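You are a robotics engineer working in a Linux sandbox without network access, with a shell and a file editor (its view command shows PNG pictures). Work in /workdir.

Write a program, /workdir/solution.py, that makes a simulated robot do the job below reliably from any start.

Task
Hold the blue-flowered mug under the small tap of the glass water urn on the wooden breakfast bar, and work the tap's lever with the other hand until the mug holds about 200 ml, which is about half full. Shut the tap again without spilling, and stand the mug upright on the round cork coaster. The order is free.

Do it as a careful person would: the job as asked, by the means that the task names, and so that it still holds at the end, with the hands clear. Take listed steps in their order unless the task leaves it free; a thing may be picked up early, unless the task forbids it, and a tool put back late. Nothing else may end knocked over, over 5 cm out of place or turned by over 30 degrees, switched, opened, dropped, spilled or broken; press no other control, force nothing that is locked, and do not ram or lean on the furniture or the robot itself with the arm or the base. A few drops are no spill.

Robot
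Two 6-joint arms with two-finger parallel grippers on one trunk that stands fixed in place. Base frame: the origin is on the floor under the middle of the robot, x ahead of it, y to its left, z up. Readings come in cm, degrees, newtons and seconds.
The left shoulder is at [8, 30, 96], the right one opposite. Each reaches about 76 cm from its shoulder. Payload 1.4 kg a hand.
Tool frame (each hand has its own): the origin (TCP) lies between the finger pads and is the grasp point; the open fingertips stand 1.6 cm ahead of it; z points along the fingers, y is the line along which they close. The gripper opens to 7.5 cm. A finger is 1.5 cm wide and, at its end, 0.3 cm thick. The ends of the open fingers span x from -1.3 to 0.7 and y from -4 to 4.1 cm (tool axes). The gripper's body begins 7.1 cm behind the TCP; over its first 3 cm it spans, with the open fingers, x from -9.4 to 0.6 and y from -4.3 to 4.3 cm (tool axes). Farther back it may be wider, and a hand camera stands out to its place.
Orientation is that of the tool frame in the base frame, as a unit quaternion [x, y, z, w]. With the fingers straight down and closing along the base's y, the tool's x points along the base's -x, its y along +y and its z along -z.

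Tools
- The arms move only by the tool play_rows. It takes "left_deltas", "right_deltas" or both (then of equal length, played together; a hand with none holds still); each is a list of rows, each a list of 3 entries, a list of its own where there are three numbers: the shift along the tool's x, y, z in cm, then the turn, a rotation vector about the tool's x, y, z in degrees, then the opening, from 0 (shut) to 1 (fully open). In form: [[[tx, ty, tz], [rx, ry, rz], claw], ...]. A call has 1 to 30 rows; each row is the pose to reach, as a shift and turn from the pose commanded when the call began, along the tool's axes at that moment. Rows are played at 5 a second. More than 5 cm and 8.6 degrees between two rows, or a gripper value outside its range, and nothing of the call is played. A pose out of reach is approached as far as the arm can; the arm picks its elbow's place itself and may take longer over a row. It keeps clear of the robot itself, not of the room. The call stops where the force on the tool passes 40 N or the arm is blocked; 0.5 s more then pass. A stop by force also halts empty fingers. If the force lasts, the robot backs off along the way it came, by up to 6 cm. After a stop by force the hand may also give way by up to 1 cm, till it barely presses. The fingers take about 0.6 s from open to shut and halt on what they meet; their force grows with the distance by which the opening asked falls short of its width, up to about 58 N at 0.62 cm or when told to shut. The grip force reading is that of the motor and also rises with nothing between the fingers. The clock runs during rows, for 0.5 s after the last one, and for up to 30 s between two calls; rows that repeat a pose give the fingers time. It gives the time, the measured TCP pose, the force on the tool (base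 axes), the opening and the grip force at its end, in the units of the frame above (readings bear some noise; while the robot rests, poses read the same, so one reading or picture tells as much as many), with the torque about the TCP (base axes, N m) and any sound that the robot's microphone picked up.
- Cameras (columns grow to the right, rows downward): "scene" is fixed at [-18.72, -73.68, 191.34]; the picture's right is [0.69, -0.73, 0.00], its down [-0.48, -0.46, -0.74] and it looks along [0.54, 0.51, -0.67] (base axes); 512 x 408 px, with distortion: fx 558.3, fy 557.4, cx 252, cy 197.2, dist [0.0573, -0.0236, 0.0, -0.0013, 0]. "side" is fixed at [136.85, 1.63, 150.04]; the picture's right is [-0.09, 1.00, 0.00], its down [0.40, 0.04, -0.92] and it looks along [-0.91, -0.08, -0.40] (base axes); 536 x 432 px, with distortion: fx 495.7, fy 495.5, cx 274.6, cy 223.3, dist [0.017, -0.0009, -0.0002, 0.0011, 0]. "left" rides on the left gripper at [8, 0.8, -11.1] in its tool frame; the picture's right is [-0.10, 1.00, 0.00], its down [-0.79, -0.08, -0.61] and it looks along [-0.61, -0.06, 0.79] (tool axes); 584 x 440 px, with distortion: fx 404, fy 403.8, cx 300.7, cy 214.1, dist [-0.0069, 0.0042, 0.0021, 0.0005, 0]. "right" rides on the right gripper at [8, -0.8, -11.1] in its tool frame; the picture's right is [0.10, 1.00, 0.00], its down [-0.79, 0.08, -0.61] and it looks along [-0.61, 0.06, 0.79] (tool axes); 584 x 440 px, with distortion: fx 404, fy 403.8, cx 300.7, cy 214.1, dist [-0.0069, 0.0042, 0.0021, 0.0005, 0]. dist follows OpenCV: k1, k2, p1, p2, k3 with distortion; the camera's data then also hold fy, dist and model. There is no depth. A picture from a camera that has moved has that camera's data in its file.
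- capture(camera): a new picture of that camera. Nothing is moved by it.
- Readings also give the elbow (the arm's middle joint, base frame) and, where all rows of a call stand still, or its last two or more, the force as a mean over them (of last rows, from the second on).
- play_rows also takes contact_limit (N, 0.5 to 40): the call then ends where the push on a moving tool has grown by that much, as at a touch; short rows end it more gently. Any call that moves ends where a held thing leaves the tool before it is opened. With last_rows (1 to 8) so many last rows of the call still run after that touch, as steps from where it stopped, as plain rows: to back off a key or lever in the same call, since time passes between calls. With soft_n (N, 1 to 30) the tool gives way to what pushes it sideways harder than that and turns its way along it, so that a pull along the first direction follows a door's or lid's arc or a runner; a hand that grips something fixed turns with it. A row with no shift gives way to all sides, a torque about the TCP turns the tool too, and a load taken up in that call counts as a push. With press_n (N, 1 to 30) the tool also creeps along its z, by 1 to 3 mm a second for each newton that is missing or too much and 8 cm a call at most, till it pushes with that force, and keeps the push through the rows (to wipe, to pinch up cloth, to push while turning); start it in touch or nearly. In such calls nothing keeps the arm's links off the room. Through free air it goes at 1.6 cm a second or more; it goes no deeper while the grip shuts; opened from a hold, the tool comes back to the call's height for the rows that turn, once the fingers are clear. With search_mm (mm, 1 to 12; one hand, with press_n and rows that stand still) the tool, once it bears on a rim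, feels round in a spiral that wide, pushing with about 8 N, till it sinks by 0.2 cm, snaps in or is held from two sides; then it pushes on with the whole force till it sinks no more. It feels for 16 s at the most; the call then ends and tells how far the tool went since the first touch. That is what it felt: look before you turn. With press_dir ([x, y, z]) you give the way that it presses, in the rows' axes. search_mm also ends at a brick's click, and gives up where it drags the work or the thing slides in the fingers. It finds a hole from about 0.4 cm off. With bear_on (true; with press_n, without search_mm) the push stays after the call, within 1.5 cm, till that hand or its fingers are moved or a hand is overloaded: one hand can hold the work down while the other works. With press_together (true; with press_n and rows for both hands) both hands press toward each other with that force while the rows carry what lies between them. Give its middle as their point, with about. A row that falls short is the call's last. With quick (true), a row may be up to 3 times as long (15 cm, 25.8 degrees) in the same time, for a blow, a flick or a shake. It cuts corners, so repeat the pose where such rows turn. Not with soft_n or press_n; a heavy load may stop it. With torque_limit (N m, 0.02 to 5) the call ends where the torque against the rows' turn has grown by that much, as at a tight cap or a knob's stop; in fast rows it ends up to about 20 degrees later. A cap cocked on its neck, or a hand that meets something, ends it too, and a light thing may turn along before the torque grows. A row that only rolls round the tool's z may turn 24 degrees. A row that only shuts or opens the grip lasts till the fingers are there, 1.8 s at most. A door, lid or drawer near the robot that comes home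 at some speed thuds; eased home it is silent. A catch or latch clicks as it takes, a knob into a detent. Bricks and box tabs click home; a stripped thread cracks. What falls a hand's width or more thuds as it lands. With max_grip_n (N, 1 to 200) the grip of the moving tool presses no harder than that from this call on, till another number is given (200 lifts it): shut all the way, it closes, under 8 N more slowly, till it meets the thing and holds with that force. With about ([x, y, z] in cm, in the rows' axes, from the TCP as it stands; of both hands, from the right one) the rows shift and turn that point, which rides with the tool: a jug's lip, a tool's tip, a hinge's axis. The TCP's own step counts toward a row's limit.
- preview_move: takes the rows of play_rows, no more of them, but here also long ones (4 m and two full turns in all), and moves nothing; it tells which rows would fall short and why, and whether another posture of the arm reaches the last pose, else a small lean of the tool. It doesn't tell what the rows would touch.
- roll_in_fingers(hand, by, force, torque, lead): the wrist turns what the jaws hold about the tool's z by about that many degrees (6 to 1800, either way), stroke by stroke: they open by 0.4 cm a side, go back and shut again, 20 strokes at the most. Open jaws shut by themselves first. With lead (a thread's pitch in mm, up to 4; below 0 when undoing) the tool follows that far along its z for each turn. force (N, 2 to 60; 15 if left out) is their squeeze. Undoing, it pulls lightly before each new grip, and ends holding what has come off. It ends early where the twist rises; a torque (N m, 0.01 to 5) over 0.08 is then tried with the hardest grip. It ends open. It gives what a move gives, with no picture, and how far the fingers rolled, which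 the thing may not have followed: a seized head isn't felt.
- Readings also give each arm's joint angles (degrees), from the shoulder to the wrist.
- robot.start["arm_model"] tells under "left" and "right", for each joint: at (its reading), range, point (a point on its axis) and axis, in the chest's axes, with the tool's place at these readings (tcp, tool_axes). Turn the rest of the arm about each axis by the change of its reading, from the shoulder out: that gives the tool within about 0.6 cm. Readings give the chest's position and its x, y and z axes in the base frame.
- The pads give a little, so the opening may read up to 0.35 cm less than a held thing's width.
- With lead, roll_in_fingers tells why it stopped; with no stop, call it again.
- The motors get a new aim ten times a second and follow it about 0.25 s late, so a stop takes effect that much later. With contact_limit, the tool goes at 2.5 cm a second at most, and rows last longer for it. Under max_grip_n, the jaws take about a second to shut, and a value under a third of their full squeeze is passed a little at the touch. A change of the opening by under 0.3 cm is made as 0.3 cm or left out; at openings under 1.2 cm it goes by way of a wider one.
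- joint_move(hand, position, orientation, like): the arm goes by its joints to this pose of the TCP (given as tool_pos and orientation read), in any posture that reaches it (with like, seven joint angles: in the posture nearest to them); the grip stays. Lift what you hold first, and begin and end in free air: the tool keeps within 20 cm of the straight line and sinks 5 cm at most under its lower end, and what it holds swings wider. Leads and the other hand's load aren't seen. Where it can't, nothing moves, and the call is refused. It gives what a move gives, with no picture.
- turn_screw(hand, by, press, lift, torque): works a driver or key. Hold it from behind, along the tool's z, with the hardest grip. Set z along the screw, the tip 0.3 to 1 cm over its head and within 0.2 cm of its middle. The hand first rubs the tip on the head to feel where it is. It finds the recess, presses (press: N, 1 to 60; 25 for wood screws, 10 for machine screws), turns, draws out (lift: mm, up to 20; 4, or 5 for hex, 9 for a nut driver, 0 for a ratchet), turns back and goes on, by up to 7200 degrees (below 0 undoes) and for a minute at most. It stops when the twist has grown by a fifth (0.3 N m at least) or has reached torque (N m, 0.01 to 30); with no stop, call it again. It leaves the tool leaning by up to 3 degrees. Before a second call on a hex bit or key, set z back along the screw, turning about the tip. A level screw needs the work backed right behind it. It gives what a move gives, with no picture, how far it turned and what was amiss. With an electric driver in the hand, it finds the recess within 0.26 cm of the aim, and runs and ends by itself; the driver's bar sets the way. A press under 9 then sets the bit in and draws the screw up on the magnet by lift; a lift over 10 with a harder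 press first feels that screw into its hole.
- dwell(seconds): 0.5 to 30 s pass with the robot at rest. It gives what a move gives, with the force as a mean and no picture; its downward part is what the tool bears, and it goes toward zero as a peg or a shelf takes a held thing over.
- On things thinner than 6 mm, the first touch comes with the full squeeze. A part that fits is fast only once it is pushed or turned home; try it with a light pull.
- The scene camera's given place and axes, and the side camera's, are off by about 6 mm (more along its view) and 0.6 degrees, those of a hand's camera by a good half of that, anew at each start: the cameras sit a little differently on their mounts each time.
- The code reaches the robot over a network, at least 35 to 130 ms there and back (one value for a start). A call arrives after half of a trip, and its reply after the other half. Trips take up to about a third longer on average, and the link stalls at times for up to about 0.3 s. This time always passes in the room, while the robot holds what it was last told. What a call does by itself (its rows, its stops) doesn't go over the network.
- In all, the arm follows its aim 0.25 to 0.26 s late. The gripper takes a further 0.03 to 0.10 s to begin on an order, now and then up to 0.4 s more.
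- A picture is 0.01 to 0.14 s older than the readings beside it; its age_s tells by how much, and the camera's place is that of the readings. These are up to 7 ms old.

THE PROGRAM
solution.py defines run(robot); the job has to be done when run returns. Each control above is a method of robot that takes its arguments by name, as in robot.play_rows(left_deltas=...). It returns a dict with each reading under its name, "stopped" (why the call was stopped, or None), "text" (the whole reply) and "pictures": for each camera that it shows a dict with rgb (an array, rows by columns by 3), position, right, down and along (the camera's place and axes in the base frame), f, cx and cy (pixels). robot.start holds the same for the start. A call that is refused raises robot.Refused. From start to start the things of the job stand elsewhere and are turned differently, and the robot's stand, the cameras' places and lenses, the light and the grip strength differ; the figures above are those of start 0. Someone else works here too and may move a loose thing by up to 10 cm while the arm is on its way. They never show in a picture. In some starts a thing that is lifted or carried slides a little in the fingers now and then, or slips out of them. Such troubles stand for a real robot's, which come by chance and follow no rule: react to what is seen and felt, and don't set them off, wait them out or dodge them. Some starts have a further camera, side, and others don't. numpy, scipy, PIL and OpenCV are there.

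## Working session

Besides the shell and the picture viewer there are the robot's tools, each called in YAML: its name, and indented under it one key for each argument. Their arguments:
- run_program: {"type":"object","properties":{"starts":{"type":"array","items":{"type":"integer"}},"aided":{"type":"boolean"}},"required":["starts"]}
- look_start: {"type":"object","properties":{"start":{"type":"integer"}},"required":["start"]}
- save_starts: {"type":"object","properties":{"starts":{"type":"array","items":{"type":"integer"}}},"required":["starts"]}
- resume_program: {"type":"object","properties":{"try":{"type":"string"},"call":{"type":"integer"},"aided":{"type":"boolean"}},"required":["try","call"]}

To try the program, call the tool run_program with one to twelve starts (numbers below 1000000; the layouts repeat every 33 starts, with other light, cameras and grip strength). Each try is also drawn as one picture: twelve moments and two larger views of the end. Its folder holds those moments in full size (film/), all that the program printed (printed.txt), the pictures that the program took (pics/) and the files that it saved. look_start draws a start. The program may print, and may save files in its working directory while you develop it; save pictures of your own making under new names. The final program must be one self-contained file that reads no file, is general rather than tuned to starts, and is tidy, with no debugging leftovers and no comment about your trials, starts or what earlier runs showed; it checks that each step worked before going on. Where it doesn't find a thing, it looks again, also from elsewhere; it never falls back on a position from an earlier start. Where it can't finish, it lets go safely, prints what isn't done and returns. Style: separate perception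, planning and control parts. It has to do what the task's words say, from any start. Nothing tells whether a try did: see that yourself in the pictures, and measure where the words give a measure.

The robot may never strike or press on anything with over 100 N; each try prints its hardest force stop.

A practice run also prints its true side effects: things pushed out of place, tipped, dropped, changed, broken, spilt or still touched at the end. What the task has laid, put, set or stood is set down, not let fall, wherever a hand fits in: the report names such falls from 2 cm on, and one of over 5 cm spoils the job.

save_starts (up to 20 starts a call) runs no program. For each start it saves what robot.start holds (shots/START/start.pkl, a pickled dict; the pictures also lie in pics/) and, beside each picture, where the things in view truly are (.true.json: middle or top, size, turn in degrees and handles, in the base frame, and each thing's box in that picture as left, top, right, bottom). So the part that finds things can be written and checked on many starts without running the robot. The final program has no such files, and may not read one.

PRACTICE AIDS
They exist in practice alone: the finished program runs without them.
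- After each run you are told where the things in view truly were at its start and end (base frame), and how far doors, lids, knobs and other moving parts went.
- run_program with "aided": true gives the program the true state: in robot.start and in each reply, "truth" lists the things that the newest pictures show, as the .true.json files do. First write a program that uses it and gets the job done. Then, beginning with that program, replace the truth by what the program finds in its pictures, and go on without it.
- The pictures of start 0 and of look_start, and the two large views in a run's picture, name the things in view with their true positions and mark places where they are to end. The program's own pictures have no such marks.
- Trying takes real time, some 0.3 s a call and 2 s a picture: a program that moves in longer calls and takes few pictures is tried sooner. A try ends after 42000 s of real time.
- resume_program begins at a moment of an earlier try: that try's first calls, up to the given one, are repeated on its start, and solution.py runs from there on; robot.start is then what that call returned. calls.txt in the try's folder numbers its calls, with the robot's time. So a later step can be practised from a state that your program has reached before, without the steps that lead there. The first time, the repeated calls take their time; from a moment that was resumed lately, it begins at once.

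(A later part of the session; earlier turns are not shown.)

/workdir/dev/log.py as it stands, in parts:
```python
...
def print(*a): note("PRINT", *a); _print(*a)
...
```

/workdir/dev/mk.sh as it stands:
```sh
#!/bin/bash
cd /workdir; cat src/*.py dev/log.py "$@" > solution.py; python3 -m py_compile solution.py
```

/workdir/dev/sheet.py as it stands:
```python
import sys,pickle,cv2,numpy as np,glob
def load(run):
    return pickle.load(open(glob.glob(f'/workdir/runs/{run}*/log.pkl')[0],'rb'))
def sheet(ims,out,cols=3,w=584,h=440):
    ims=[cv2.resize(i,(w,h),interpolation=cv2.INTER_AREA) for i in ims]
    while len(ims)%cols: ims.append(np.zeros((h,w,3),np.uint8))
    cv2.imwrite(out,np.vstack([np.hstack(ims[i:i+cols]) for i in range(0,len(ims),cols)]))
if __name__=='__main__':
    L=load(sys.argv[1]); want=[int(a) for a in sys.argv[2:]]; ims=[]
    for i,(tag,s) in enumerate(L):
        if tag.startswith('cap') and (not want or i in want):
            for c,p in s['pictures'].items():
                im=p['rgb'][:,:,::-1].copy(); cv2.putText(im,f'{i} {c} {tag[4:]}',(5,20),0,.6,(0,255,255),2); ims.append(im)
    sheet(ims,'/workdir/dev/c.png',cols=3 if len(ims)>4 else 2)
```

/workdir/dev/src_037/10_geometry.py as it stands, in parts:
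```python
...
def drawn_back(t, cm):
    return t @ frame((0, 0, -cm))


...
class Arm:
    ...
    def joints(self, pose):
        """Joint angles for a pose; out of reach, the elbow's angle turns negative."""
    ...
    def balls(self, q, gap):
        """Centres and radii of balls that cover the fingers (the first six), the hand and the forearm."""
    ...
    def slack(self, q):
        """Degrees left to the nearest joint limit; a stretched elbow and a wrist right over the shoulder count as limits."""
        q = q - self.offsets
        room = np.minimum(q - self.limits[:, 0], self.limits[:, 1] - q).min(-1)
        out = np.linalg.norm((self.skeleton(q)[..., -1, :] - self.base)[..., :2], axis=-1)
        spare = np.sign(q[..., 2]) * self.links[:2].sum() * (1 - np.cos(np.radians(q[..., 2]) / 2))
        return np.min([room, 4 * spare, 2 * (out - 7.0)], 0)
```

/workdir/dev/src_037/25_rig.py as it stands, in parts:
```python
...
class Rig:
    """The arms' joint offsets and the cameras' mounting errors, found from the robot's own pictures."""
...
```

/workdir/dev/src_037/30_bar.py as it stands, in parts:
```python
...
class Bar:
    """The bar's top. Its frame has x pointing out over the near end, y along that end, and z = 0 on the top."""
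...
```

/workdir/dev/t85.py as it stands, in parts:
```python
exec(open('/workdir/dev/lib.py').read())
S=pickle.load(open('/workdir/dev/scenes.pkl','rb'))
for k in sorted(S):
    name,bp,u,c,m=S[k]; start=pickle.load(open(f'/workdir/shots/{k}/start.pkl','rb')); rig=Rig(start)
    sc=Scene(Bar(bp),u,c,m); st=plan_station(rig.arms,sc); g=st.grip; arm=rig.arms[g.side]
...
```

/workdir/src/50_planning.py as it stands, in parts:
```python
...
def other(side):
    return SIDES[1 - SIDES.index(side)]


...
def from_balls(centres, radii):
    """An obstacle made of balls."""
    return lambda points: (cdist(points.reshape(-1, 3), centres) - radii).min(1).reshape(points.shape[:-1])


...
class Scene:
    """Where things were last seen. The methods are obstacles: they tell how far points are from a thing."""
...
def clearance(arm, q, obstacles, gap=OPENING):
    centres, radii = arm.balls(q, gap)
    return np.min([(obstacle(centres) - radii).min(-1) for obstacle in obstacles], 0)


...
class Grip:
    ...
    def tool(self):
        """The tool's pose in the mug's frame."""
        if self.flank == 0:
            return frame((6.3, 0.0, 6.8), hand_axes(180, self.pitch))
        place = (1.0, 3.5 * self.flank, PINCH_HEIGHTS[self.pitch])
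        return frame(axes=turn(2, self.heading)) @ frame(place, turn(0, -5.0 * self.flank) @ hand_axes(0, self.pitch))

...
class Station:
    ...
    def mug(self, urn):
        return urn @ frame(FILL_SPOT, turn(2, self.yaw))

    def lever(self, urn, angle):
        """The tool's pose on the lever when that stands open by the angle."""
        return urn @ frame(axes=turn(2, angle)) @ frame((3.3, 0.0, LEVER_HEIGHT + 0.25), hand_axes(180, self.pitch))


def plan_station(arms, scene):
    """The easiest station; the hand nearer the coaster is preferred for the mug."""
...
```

```bash
cd /workdir; cat dev/log.py; cat dev/cmp.py; sed -n '1,/def water_in/p' src/35_mug.py
```

```text
import pickle, time, traceback
np.set_printoptions(precision=2, suppress=True, linewidth=200, legacy="1.25")
_OUT = open("out.txt", "w"); _R = []
def note(*a):
    _OUT.write(" ".join(str(x) for x in a) + "\n"); _OUT.flush()
class Rec:
    def __init__(self, robot):
        self._r = robot; self.start = robot.start; self.Refused = robot.Refused; self.log = [("start", robot.start)]; self.clock = 0; self.marks = []
        self.truth = {t["name"]: t for t in robot.start.get("truth") or []}; self.fresh = set()
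    def __getattr__(self, name):
        def call(**kw):
            s = dict(getattr(self._r, name)(**kw)); s["_kw"] = kw
            self.log.append(("cap:" if name == "capture" else name, s)); self.clock = s.get("clock", self.clock)
            self.fresh = {t["name"] for t in s.get("truth") or []}
            self.truth.update({t["name"]: t for t in s.get("truth") or []})
            if s.get("stopped"): note("STOP", len(self.log) - 1, s["stopped"])
            snd = [f"{k}: {v}" for k, v in s.items() if "sound" in k or "hear" in k or "out of reach" in k]
            if snd: note("SOUND", len(self.log) - 1, snd)
            return s
        return call
def _truths():
    r = _R[0]; out = ""
    if "floral mug" in r.fresh:
        t = r.truth["floral mug"]; out += f" TRUE mug {np.array(t['centre']) - 2.0 * level(t['yaw']) - (0, 0, 5)} yaw {t['yaw']} tilt {t.get('tilt')}"
    if "water filter urn tap" in r.fresh: out += f" lever {r.truth['water filter urn tap']['now']}"
    return out
def _wrap(cls, name, after=None):
    f = getattr(cls, name)
    def g(self, *a, **k):
        r = _R[0]
        if not after: note(f"#{len(r.log) - 1} [{r.clock:.1f}] {name}", *[x for x in a if isinstance(x, (str, float, Grip))])
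        out = f(self, *a, **k)
        if after: note(f"  #{len(r.log) - 1} [{r.clock:.1f}] {name}", after(self, out, *a, **k))
        return out
    setattr(cls, name, g)
def _pm(m): return f"{m[:3, 3]} yaw {bearing(m[:3, 0]):.0f} tilt {np.degrees(np.arccos(min(1, m[2, 2]))):.1f}"
for _n in ("pick_up", "carry_along", "set_down", "stand_on_coaster", "find_mug_again"): _wrap(Carrier, _n)
for _n in ("inspect", "take_lever", "pour", "shut"): _wrap(Filler, _n)
def _look(b, v, name):
    r = _R[0]; r.marks.append((len(r.log) - 1, name, v.pose.copy(), None if b.scene is None else (b.scene.mug.copy(), b.scene.coaster.copy(), b.scene.urn.copy()), {s: h.balls for s, h in b.hands.items()}))
    return name + (_truths() if b.scene else "")
_wrap(Body, "look", _look)
_wrap(Carrier, "sight", lambda c, o, *a, **k: _pm(c.scene.mug))
_wrap(Carrier, "check_hold", lambda c, o: _pm(c.scene.mug) + f" floor {c.floor:.2f} in hand {(c.grip.tool() @ c.in_hand)[:3, 3]} {rotvec((c.grip.tool() @ c.in_hand)[:3, :3])}")
_wrap(Carrier, "coaster_in", lambda c, o, v: f"{o} mug {c.scene.mug[:3, 3]} TRUE {_R[0].truth.get('cork coaster', {}).get('centre')}")
_wrap(Hand, "reach", lambda h, o, goal, **k: f"{h.side} err {h.pose[:3, 3] - goal[:3, 3]} {apart(h.pose, goal)[1]:.1f} trim {h.trim}")
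_wrap(Hand, "fingers", lambda h, o, x: f"{h.side} {x} gap {o} F {h.body.reading[h.side + '_contact_force']} off {h.pose[:3, 3] - h.goal[:3, 3]}")
_wrap(Filler, "swing", lambda f, o, a, b, n: f"{a:.1f} -> {b:.1f} got {f.heading():.1f} T {f.body.reading[f.hand.side + '_ft_torque']} F {f.body.reading[f.hand.side + '_contact_force']}")
_wrap(Filler, "inspect", lambda f, o: f"{o} expected {f.carrier.water:.0f} dose {f.dose:.0f} urn {_pm(f.urn)}")
_wrap(Rig, "calibrate", lambda r, o, *a: f"{o} {[r.arms[s].offsets for s in SIDES]}")
_B = []
_wrap(Body, "__init__", lambda b, o, r: _B.append(b))
_print = print
def print(*a): note("PRINT", *a); _print(*a)
_run = run
def run(robot):
    r = Rec(robot); _R[:] = [r]
    try:
        _run(r)
    except Exception:
        note(traceback.format_exc()); raise
    finally:
        b = _B[0]
        note("END", r.clock, len(r.log), sum(t == "cap:" for t, _ in r.log))
        pickle.dump(r.log, open("log.pkl", "wb"))
        pickle.dump(dict(off={s: b.rig.arms[s].offsets for s in SIDES}, mounts=b.rig.mounts, marks=r.marks, bar=b.scene and b.scene.bar.pose), open("rig.pkl", "wb"))
import re,sys,numpy as np
for tag in sys.argv[1:]:
    T=open(f'/workdir/dev/cmp_{tag}.txt').read().splitlines(); R=[l for l in T if re.match(r'\[.*?\] \d+ \d+s',l)]
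    print('==',tag,len(R),'runs; not done',sum('Not done' in l for l in T),'no free way',sum('no free way' in l for l in T),'tracebacks',sum('Traceback' in l for l in T),'mean s %.0f'%np.mean([int(re.search(r' (\d+)s',l).group(1)) for l in R]))
    print('   failed:',[l[:10] for l in R if float(re.search(r'off ([\d.]+)',l).group(1))>1])
    for k in ('furn','arms','tap','mug-urn','inset','slack'):
        v=sorted((float(m.group(1)),' '.join(l.split()[:2])) for l in R if (m:=re.search("'"+k+r"': \(?([-0-9.]+)",l)))
        print('  ',k,np.percentile([a for a,_ in v],[2,5,10,25,50]).round(1),v[:5])


# =====================================================================
# Perception: the mug and the water in it
# =====================================================================

# The mug's frame has its origin in the middle of the foot and x towards the handle.
MUG_HEIGHT, MUG_FOOT, MUG_RIM, MUG_WALL, MUG_FLOOR = 10.0, 3.08, 4.22, 0.25, 0.65
HANDLE = np.array([(4.3, 0, 8.7), (5.9, 0, 9.15), (7.1, 0, 8.6), (7.75, 0, 7.2), (6.4, 0, 4.1), (3.8, 0, 2.5)])


def mug_radius(height):
    return MUG_FOOT + (MUG_RIM - MUG_FOOT) * height / MUG_HEIGHT


def mug_hull(pose):
    around = level(np.arange(0, 360, 15))
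    return carry(pose, np.vstack([MUG_FOOT * around, MUG_RIM * around + MUG_HEIGHT * UP]))


def mug_outline(pose, view):
    """The silhouette of the mug's body."""
    eye = carry(inverse(pose), view.eye)
    facing = bearing(eye)
    half = np.degrees(np.arccos(np.clip(mug_radius(eye[2]) / np.hypot(*eye[:2]), -1, 1)))
    arc = np.linspace(-0.95, 0.95, 20)
    flanks = [Edges.line(MUG_FOOT * out, MUG_RIM * out + MUG_HEIGHT * UP, out, 24)
              for out in level(facing + half * np.array([-1, 1]))]
    foot = Edges.ring(MUG_FOOT, 0.1, facing + arc * half)
    rim = Edges.ring(MUG_RIM, MUG_HEIGHT - 0.1, facing + (180 + arc * (180 - half) if eye[2] > MUG_HEIGHT else arc * half))
    return Edges.join(flanks + [replace(foot, out=foot.out - 2 * UP), replace(rim, out=rim.out + 3 * UP)]).moved(pose)


def mug_edge(drop):
    return (np.maximum(drop("china"), 0) + np.abs(drop("blue"))) / 0.6 + np.maximum(-drop("green"), 0) / 0.5


def fit_mug(views, pose, tilt=0.1, shifts=(1.0,), height=0.4, strict=False):
    """The mug's pose, if it is near the given one; its handle's bearing is left as it is.

    The best of the fits with each of the shifts as their spread counts.
    A strict fit does not put up with a mug that only overlaps the outline.
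    """
    def placed(x):
        return pose @ frame(5 * UP) @ nudge((x[0], x[1], 0, *x[2:])) @ frame(-5 * UP)

    fits = [fit_outline(views, lambda x, view: mug_outline(placed(x), view), mug_edge,
                        (tilt, tilt, shift, shift, height), (2, 3, 4)) for shift in shifts]
    x, share, seen = max(fits, key=lambda fit: fit[1] * fit[2])
    inside = carry(placed(x), 0.8 * mug_hull(frame()) * (1, 1, 0) + np.linspace(1, 9.8, 48)[:, None] * UP)
    china, shown = np.concatenate([view.values("china", inside) for view in views], 1)
    filled = np.minimum(china / 0.4, 1).sum() / max(shown.sum(), 1)
    note("   fit_mug", [v.name for v in views] if len(views) < 4 else len(views), x, round(share, 2), seen, round(filled, 2), shown.sum())
    return placed(x) if seen >= 20 and filled > (0.92 if strict else 0.85) and share > (0.44 if strict else 0.25) else None


def fit_mug_afar(view, pose):
    """The mug's pose for a camera that may differ by some centimetres from the arm that told the given one."""
    return fit_mug([view], pose, tilt=2.0, shifts=(1.3, 2.0, 2.6), height=1.3, strict=True)


def mug_scores(view, places):
    """How much a view looks like the blue and white mug standing at each of the places."""
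    toward = unit((view.eye - places) * (1, 1, 0))[..., None, :]
    across = np.cross(toward, UP)
    heights, offsets = (a.reshape(-1, 1) for a in np.meshgrid([1.5, 3.5, 5.5, 7.5, 9.0], [-0.65, 0.0, 0.65]))
    inside = places[..., None, :] + heights * UP + mug_radius(heights) * (offsets * across + 0.6 * toward)
    heights, offsets = (a.reshape(-1, 1) for a in np.meshgrid([0.5, 3.0, 5.5, 8.0], [-1.35, 1.35]))
    outside = places[..., None, :] + np.concatenate([heights * UP + mug_radius(heights) * offsets * across,
                                                     5.0 * toward + np.array([[-1.5], [1.5]]) * across], -2)
    china, shown = view.values("china", inside)
    beside, clear = view.values("china", outside)
    flowers = np.minimum(view.values("flowers", inside)[0].mean(-1) / 0.1, 1)
    return 2 * (china - 0.8 * shown).mean(-1) + (0.6 * clear - beside).mean(-1) + 0.4 * flowers


def handle_scores(view, pose, bearings):
    """How much a view shows a handle at each of the bearings, which are counted from the pose's x."""
    line = np.vstack([np.linspace(a, b, 5, endpoint=False) for a, b in zip(HANDLE, HANDLE[1:])])
    points = carry(pose, line @ np.swapaxes(turn(2, bearings), 1, 2))
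    across = unit(np.cross(np.gradient(points, axis=1), points - view.eye))
    middle, shown = view.values("china", points)
    beside_body = middle - 0.4 - 0.3 * sum(view.values("china", points + s * across)[0] for s in (-0.75, 0.75))
    light = [view.values("light", points + s * across)[0] for s in (-0.6, -0.15, 0.15, 0.6)]
    ridge = np.clip(np.minimum(light[1] - light[0], light[2] - light[3]) / 0.3, -0.3, 1) - view.values("flowers", points)[0]
    in_front = (points - pose[:3, 3]) @ unit((view.eye - pose[:3, 3]) * (1, 1, 0)) > 3
    over_body = sample(view.shadow(mug_hull(pose)).astype(np.float32), view.project(points)) > 0.5
    return (shown * np.where(over_body, 0.4 * in_front * ridge, beside_body)).mean(1)


def with_handle(views, pose, trust=0.0):
    """The mug's pose turned to where the views show its handle; trust is how much its present bearing counts."""
    bearings = np.arange(-180.0, 180.0)
    votes = trust * np.exp(-0.5 * (bearings / 15) ** 2)
    for view in views:
        own = fit_mug([view], pose)
        if own is not None:
            votes += ndimage.maximum_filter1d(handle_scores(view, own, bearings), 7, mode="wrap")
    votes = ndimage.gaussian_filter1d(votes, 3.0, mode="wrap")
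    best = bearings[votes.argmax()]
    note("   handle", best, votes.max().round(2), votes[np.abs(wrap(bearings - best)) > 25].max().round(2))
    sure = votes.max() > votes[np.abs(wrap(bearings - best)) > 25].max() + 0.12
    return pose @ frame(axes=turn(2, best)) if sure else None


def find_mug(views, bar):
    """The pose of the mug, wherever it stands on the bar."""
    places = bar.sheet(1.0, 42.0) + 0.3 * UP
    scores = sum(mug_scores(view, places) for view in views)
    note("   find_mug", scores.max().round(2))
    pose = fit_mug(views, frame(places.reshape(-1, 3)[scores.argmax()]), shifts=(1.5,)) if scores.max() > 0.7 else None
    return None if pose is None else with_handle(views, pose)


class Pattern:
    """The flowers on the near side of the mug, by which its slides in the fingers are followed."""

    SPREAD = np.array([4.0, 6.0, 4.0, 0.3, 0.2, 0.3])

    def __init__(self, view, mug):
        heights = np.arange(0.8, 9.7, 0.25)[:, None, None]
        out = level(bearing(carry(inverse(mug), view.eye)) + np.arange(-60, 61, 4.0))
        points = mug_radius(heights) * out + heights * UP
        pixels, shown = view.locate(carry(mug, points))
        self.points, self.tones = points[shown], sample(cv2.GaussianBlur(view.flowers, (0, 0), 4), pixels[shown])

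    def follow(self, view, mug, tool):
        """The mug's pose, if it has stayed near the given one in the tool's pinch."""
        image = cv2.GaussianBlur(view.flowers, (0, 0), 4)

        def placed(x):
            return tool @ nudge(x * self.SPREAD) @ inverse(tool) @ mug

        def tones(x):
            return sample(image, view.project(carry(placed(x), self.points)))

        x = least_squares(lambda x: np.r_[3 * (tones(x) - self.tones), x], np.zeros(6), loss="soft_l1", max_nfev=30).x
        alike = np.corrcoef(tones(x), self.tones)[0, 1]
        note("   pattern", x * self.SPREAD, round(alike, 2), len(self.points))
        return placed(x) if alike > 0.5 else None


def volume_at(height):
    """What the mug holds when the water stands at a height over its foot."""
    a, b = mug_radius(MUG_FLOOR) - 0.6 * MUG_WALL, mug_radius(height) - 0.6 * MUG_WALL
    return np.pi / 3 * (height - MUG_FLOOR) * (a * a + a * b + b * b)


def water_in(view, pose):
```

```bash
cd /workdir; cat > dev/t86.py <<'EOF'
exec(open('/workdir/dev/lib.py').read())
S=pickle.load(open('/workdir/dev/scenes.pkl','rb'))
for k in sorted(S):
    name,bp,u,c,m=S[k]; start=pickle.load(open(f'/workdir/shots/{k}/start.pkl','rb')); rig=Rig(start)
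    sc=Scene(Bar(bp),u,c,m); st=plan_station(rig.arms,sc); g=st.grip; arm=rig.arms[g.side]; worker=rig.arms[other(g.side)]
    turning = st.lever(sc.urn, np.linspace(-3, st.angle, 5)); turning = np.concatenate([turning, drawn_back(turning[:1], 5.0)])
    centres, radii = worker.balls(worker.joints(turning), 2.0)
    swept = from_balls(centres.reshape(-1, 3), np.tile(radii, len(turning)))
    dy=np.arange(-15,16,5.0)
    q=arm.joints(replace(st,yaw=st.yaw+dy).mug(u)@g.tool())
    print(f'{k:2d}',g.side[0],g.pitch,f'{st.yaw:4.0f}','slack',arm.slack(q).round().astype(int),'hand',clearance(arm,q,[swept],1.0).round(1),'furn',clearance(arm,q,[sc.from_furniture],1.0).round(1),'tap',clearance(arm,q,[sc.from_tap],1.0).round(1)[3])
EOF
cd dev; python3 t86.py
```

```text
 0 l 65  -70 slack [-15   2   8  14  19  22  25] hand [1.4 3.2 2.8 2.2 1.6 1.1 0.6] furn [8.2 3.4 3.4 3.4 3.4 3.4 3.4] tap 6.1
 1 l 65  -75 slack [-32 -11   6  14  22  29  34] hand [0.4 1.2 3.2 2.8 2.2 1.6 1.1] furn [11.8  6.6  3.6  3.6  3.6  3.6  3.6] tap 6.0
 2 l 65  -85 slack [-27  -2   8  16  23  30  35] hand [1.8 3.3 3.9 3.6 3.2 2.8 2.2] furn [9.4 4.5 3.6 3.6 3.6 3.6 3.6] tap 5.9
 3 l 65  -70 slack [-29  -7   6  14  21  27  32] hand [0.2 1.2 2.8 2.2 1.6 1.1 0.6] furn [11.8  6.6  3.1  3.1  3.1  3.1  3.1] tap 6.1
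 4 l 65  -75 slack [-33 -12   7  17  23  26  31] hand [0.1 1.3 2.9 2.4 1.7 1.  0.4] furn [9.6 6.  3.4 3.4 3.4 3.4 3.4] tap 6.0
 5 l 55  -90 slack [-25 -13   7  15  23  30  37] hand [1.8 2.5 2.6 2.2 1.8 1.4 1.1] furn [5.5 3.1 2.5 3.3 4.  4.7 5.4] tap 5.3
 6 l 65  -65 slack [-14   2   8  13  17  21  23] hand [1.3 2.8 2.2 1.6 1.1 0.6 0.1] furn [8.7 3.4 3.4 3.4 3.4 3.4 3.5] tap 6.2
 7 l 65  -60 slack [-25  -8   3   9  14  17  20] hand [ 1.1  0.   1.6  1.1  0.6  0.1 -0.2] furn [13.2  8.1  3.5  3.5  3.5  3.5  3.5] tap 6.3
 8 r 65  100 slack [53 49 45 40 34 27 19] hand [1.3 1.9 2.3 2.6 3.  3.4 3.8] furn [ 3.4  3.4  3.4  2.5  1.6  0.7 -0.2] tap 5.6
 9 l 65  -70 slack [-27  -5   6  13  19  25  29] hand [0.6 1.4 2.8 2.2 1.6 1.1 0.6] furn [11.6  6.5  3.8  3.8  3.8  3.8  3.8] tap 6.1
10 r 65   65 slack [21 19 17 14 10  5 -1] hand [0.2 0.9 1.7 1.9 2.  2.2 0.2] furn [4.1 3.8 3.8 3.8 3.8 3.8 6.2] tap 6.2
11 l 65  -65 slack [-28 -10   3  10  15  20  23] hand [1.6 0.1 2.2 1.6 1.1 0.6 0.1] furn [13.6  8.1  3.6  3.6  3.6  3.6  3.6] tap 6.2
12 l 65  -75 slack [-17   0   6  12  16  20  22] hand [2.2 3.6 3.2 2.8 2.2 1.6 1.1] furn [8.6 3.  3.  3.  3.  3.  3.2] tap 6.0
13 l 65  -70 slack [-31 -10   5  14  21  27  32] hand [0.2 0.7 2.8 2.2 1.6 1.1 0.6] furn [12.5  7.1  3.4  3.4  3.4  3.4  3.4] tap 6.1
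14 l 55  -90 slack [-22 -12   8  17  25  32  39] hand [2.  2.6 2.6 2.2 1.8 1.4 1.1] furn [4.8 1.9 2.5 3.3 4.  4.7 5.4] tap 5.3
15 l 65  -70 slack [-34 -15   4  12  19  26  31] hand [ 1.4  0.4  2.4  1.7  1.   0.4 -0.3] furn [13.7  8.   3.3  3.3  3.3  3.3  3.3] tap 6.1
16 l 55  -95 slack [-28 -21  -4  11  21  29  35] hand [1.8 2.6 2.9 2.6 2.2 1.8 1.4] furn [5.3 3.4 1.7 2.5 3.3 4.  4.7] tap 5.1
17 l 65  -80 slack [-36 -17   3  12  20  27  33] hand [1.5 0.9 3.6 3.2 2.8 2.2 1.6] furn [13.   7.3  3.4  3.4  3.4  3.4  3.4] tap 6.0
18 r 65  100 slack [52 50 47 43 38 32 26] hand [0.3 0.8 1.4 1.8 2.2 2.5 3. ] furn [ 3.4  3.4  3.4  2.5  1.6  0.7 -0.2] tap 5.6
19 r 65  100 slack [52 54 49 43 37 32 27] hand [0.3 0.8 1.4 1.8 2.2 2.5 3. ] furn [ 3.5  3.5  3.4  2.5  1.6  0.7 -0.2] tap 5.6
20 l 65  -85 slack [-9  7 17 26 31 36 41] hand [2.7 4.3 3.9 3.6 3.2 2.8 2.2] furn [4.5 3.4 3.4 3.4 3.4 3.4 3.5] tap 5.9
21 r 65  100 slack [34 31 26 20 14  6 -4] hand [0.7 1.4 1.9 2.3 2.8 3.2 2. ] furn [3.5 3.5 3.4 2.5 1.6 0.7 1.8] tap 5.6
22 l 65  -85 slack [-34 -17   6  16  21  25  28] hand [0.4 2.  3.9 3.6 3.2 2.8 2.2] furn [8.8 5.3 3.5 3.5 3.5 3.6 4.3] tap 5.9
23 l 65  -90 slack [-36 -16   5  14  23  30  37] hand [1.7 1.7 4.3 3.9 3.6 3.2 2.8] furn [10.9  5.8  3.4  3.4  3.4  3.4  3.4] tap 5.8
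27 r 65  100 slack [59 55 49 43 37 32 28] hand [0.3 0.8 1.4 1.8 2.2 2.5 3. ] furn [ 3.3  3.3  3.3  2.5  1.6  0.7 -0.2] tap 5.6
29 l 65  -80 slack [-26  -1   8  15  22  28  33] hand [1.4 3.1 3.6 3.2 2.8 2.2 1.6] furn [9.7 5.  3.4 3.6 4.3 5.4 6.6] tap 6.0
30 l 65  -80 slack [-31 -10   5  14  21  27  32] hand [1.4 1.5 3.6 3.2 2.8 2.2 1.6] furn [11.6  6.2  3.3  3.3  3.3  3.3  3.3] tap 6.0
31 l 65  -80 slack [-33 -13   5  14  22  29  35] hand [0.9 1.2 3.6 3.2 2.8 2.2 1.6] furn [11.7  6.4  3.4  3.4  3.4  3.4  3.4] tap 6.0
```

```bash
cd /workdir; cat dev/mkres.py; wc dev/res.py; cut -c1-200 dev/res.py | head -60; sed -n 100,112p runs/042_start269/calls.txt | cut -c1-200; ls runs/042_start269
```

```text
"""mkres.py run call script.py : builds solution.py that resumes with rig and scene of that run; script defines go(robot, body)"""
import sys,pickle,base64,glob,zlib,numpy as np,subprocess
sys.path.insert(0,'/workdir/dev')
from sheet import load
run,call,script=sys.argv[1],int(sys.argv[2]),sys.argv[3]
L=load(run); st=pickle.load(open(glob.glob(f'/workdir/runs/{run}*/rig.pkl')[0],'rb'))
s0={k:v for k,v in L[0][1].items() if k not in('text','truth')}
s0['pictures']={c:{**p,'rgb':np.zeros((8,8,3),np.uint8)} for c,p in s0['pictures'].items()}
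later=[m for m in st['marks'] if m[0]>call and m[3] is not None]; earlier=[m for m in st['marks'] if m[0]<=call and m[3] is not None]
sc=(later[0] if later and later[0][0]<call+12 or not earlier else earlier[-1])[3]
reading={k:v for k,v in next(s for _,s in L[call::-1] if 'left_tool_pos' in s).items() if k not in ('pictures','text','truth','_kw')}
blob=base64.b64encode(zlib.compress(pickle.dumps((s0,st['off'],st['mounts'],st['bar'],sc,reading)))).decode()
open('/workdir/dev/res.py','w').write(f'''

def _run(robot):
    import base64, zlib
    s0, off, mounts, bar, sc, reading = pickle.loads(zlib.decompress(base64.b64decode("{blob}")))
    robot.start = s0
    body = Body(robot); body.reading = reading; body.rig.mounts = mounts
    for s in SIDES:
        body.rig.arms[s].offsets = off[s]; h = body.hands[s]; h.start_anew(); h.opening = 0.0 if reading[s + "_grasp_force"] > 10 else min(h.gap, FULL_GAP)
    body.scene = Scene(Bar(bar), sc[2], sc[1], sc[0])
    go(robot, body)
''')
subprocess.run(['/workdir/dev/mk.sh','dev/res.py','dev/'+script])
  11   56 4187 dev/res.py


def _run(robot):
    import base64, zlib
    s0, off, mounts, bar, sc, reading = pickle.loads(zlib.decompress(base64.b64decode("eJzlWX9cVFUWh2FAJVIx5QOri6O2SZSGIqYm3GtkT0UoUJEUxGF4MIPjzDA/BEwLd5fIfJuar9SkHyaa7qrVioZ+pDuWbYU/Ns2WSD/Kj1VDNHER+
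    robot.start = s0
    body = Body(robot); body.reading = reading; body.rig.mounts = mounts
    for s in SIDES:
        body.rig.arms[s].offsets = off[s]; h = body.hands[s]; h.start_anew(); h.opening = 0.0 if reading[s + "_grasp_force"] > 10 else min(h.gap, FULL_GAP)
    body.scene = Scene(Bar(bar), sc[2], sc[1], sc[0])
    go(robot, body)
100 161.7 s play_rows
101 163.5 s play_rows
102 163.5 s capture
103 165.6 s play_rows
104 167.3 s play_rows
105 168.5 s play_rows
106 171.3 s play_rows
107 175.8 s play_rows
108 181.3 s play_rows
109 186.0 s play_rows
110 186.1 s capture
111 190.8 s play_rows
112 195.0 s play_rows
calls.txt
film
film.png
log.pkl
out.txt
pics
printed.txt
rig.pkl
solution.py
```

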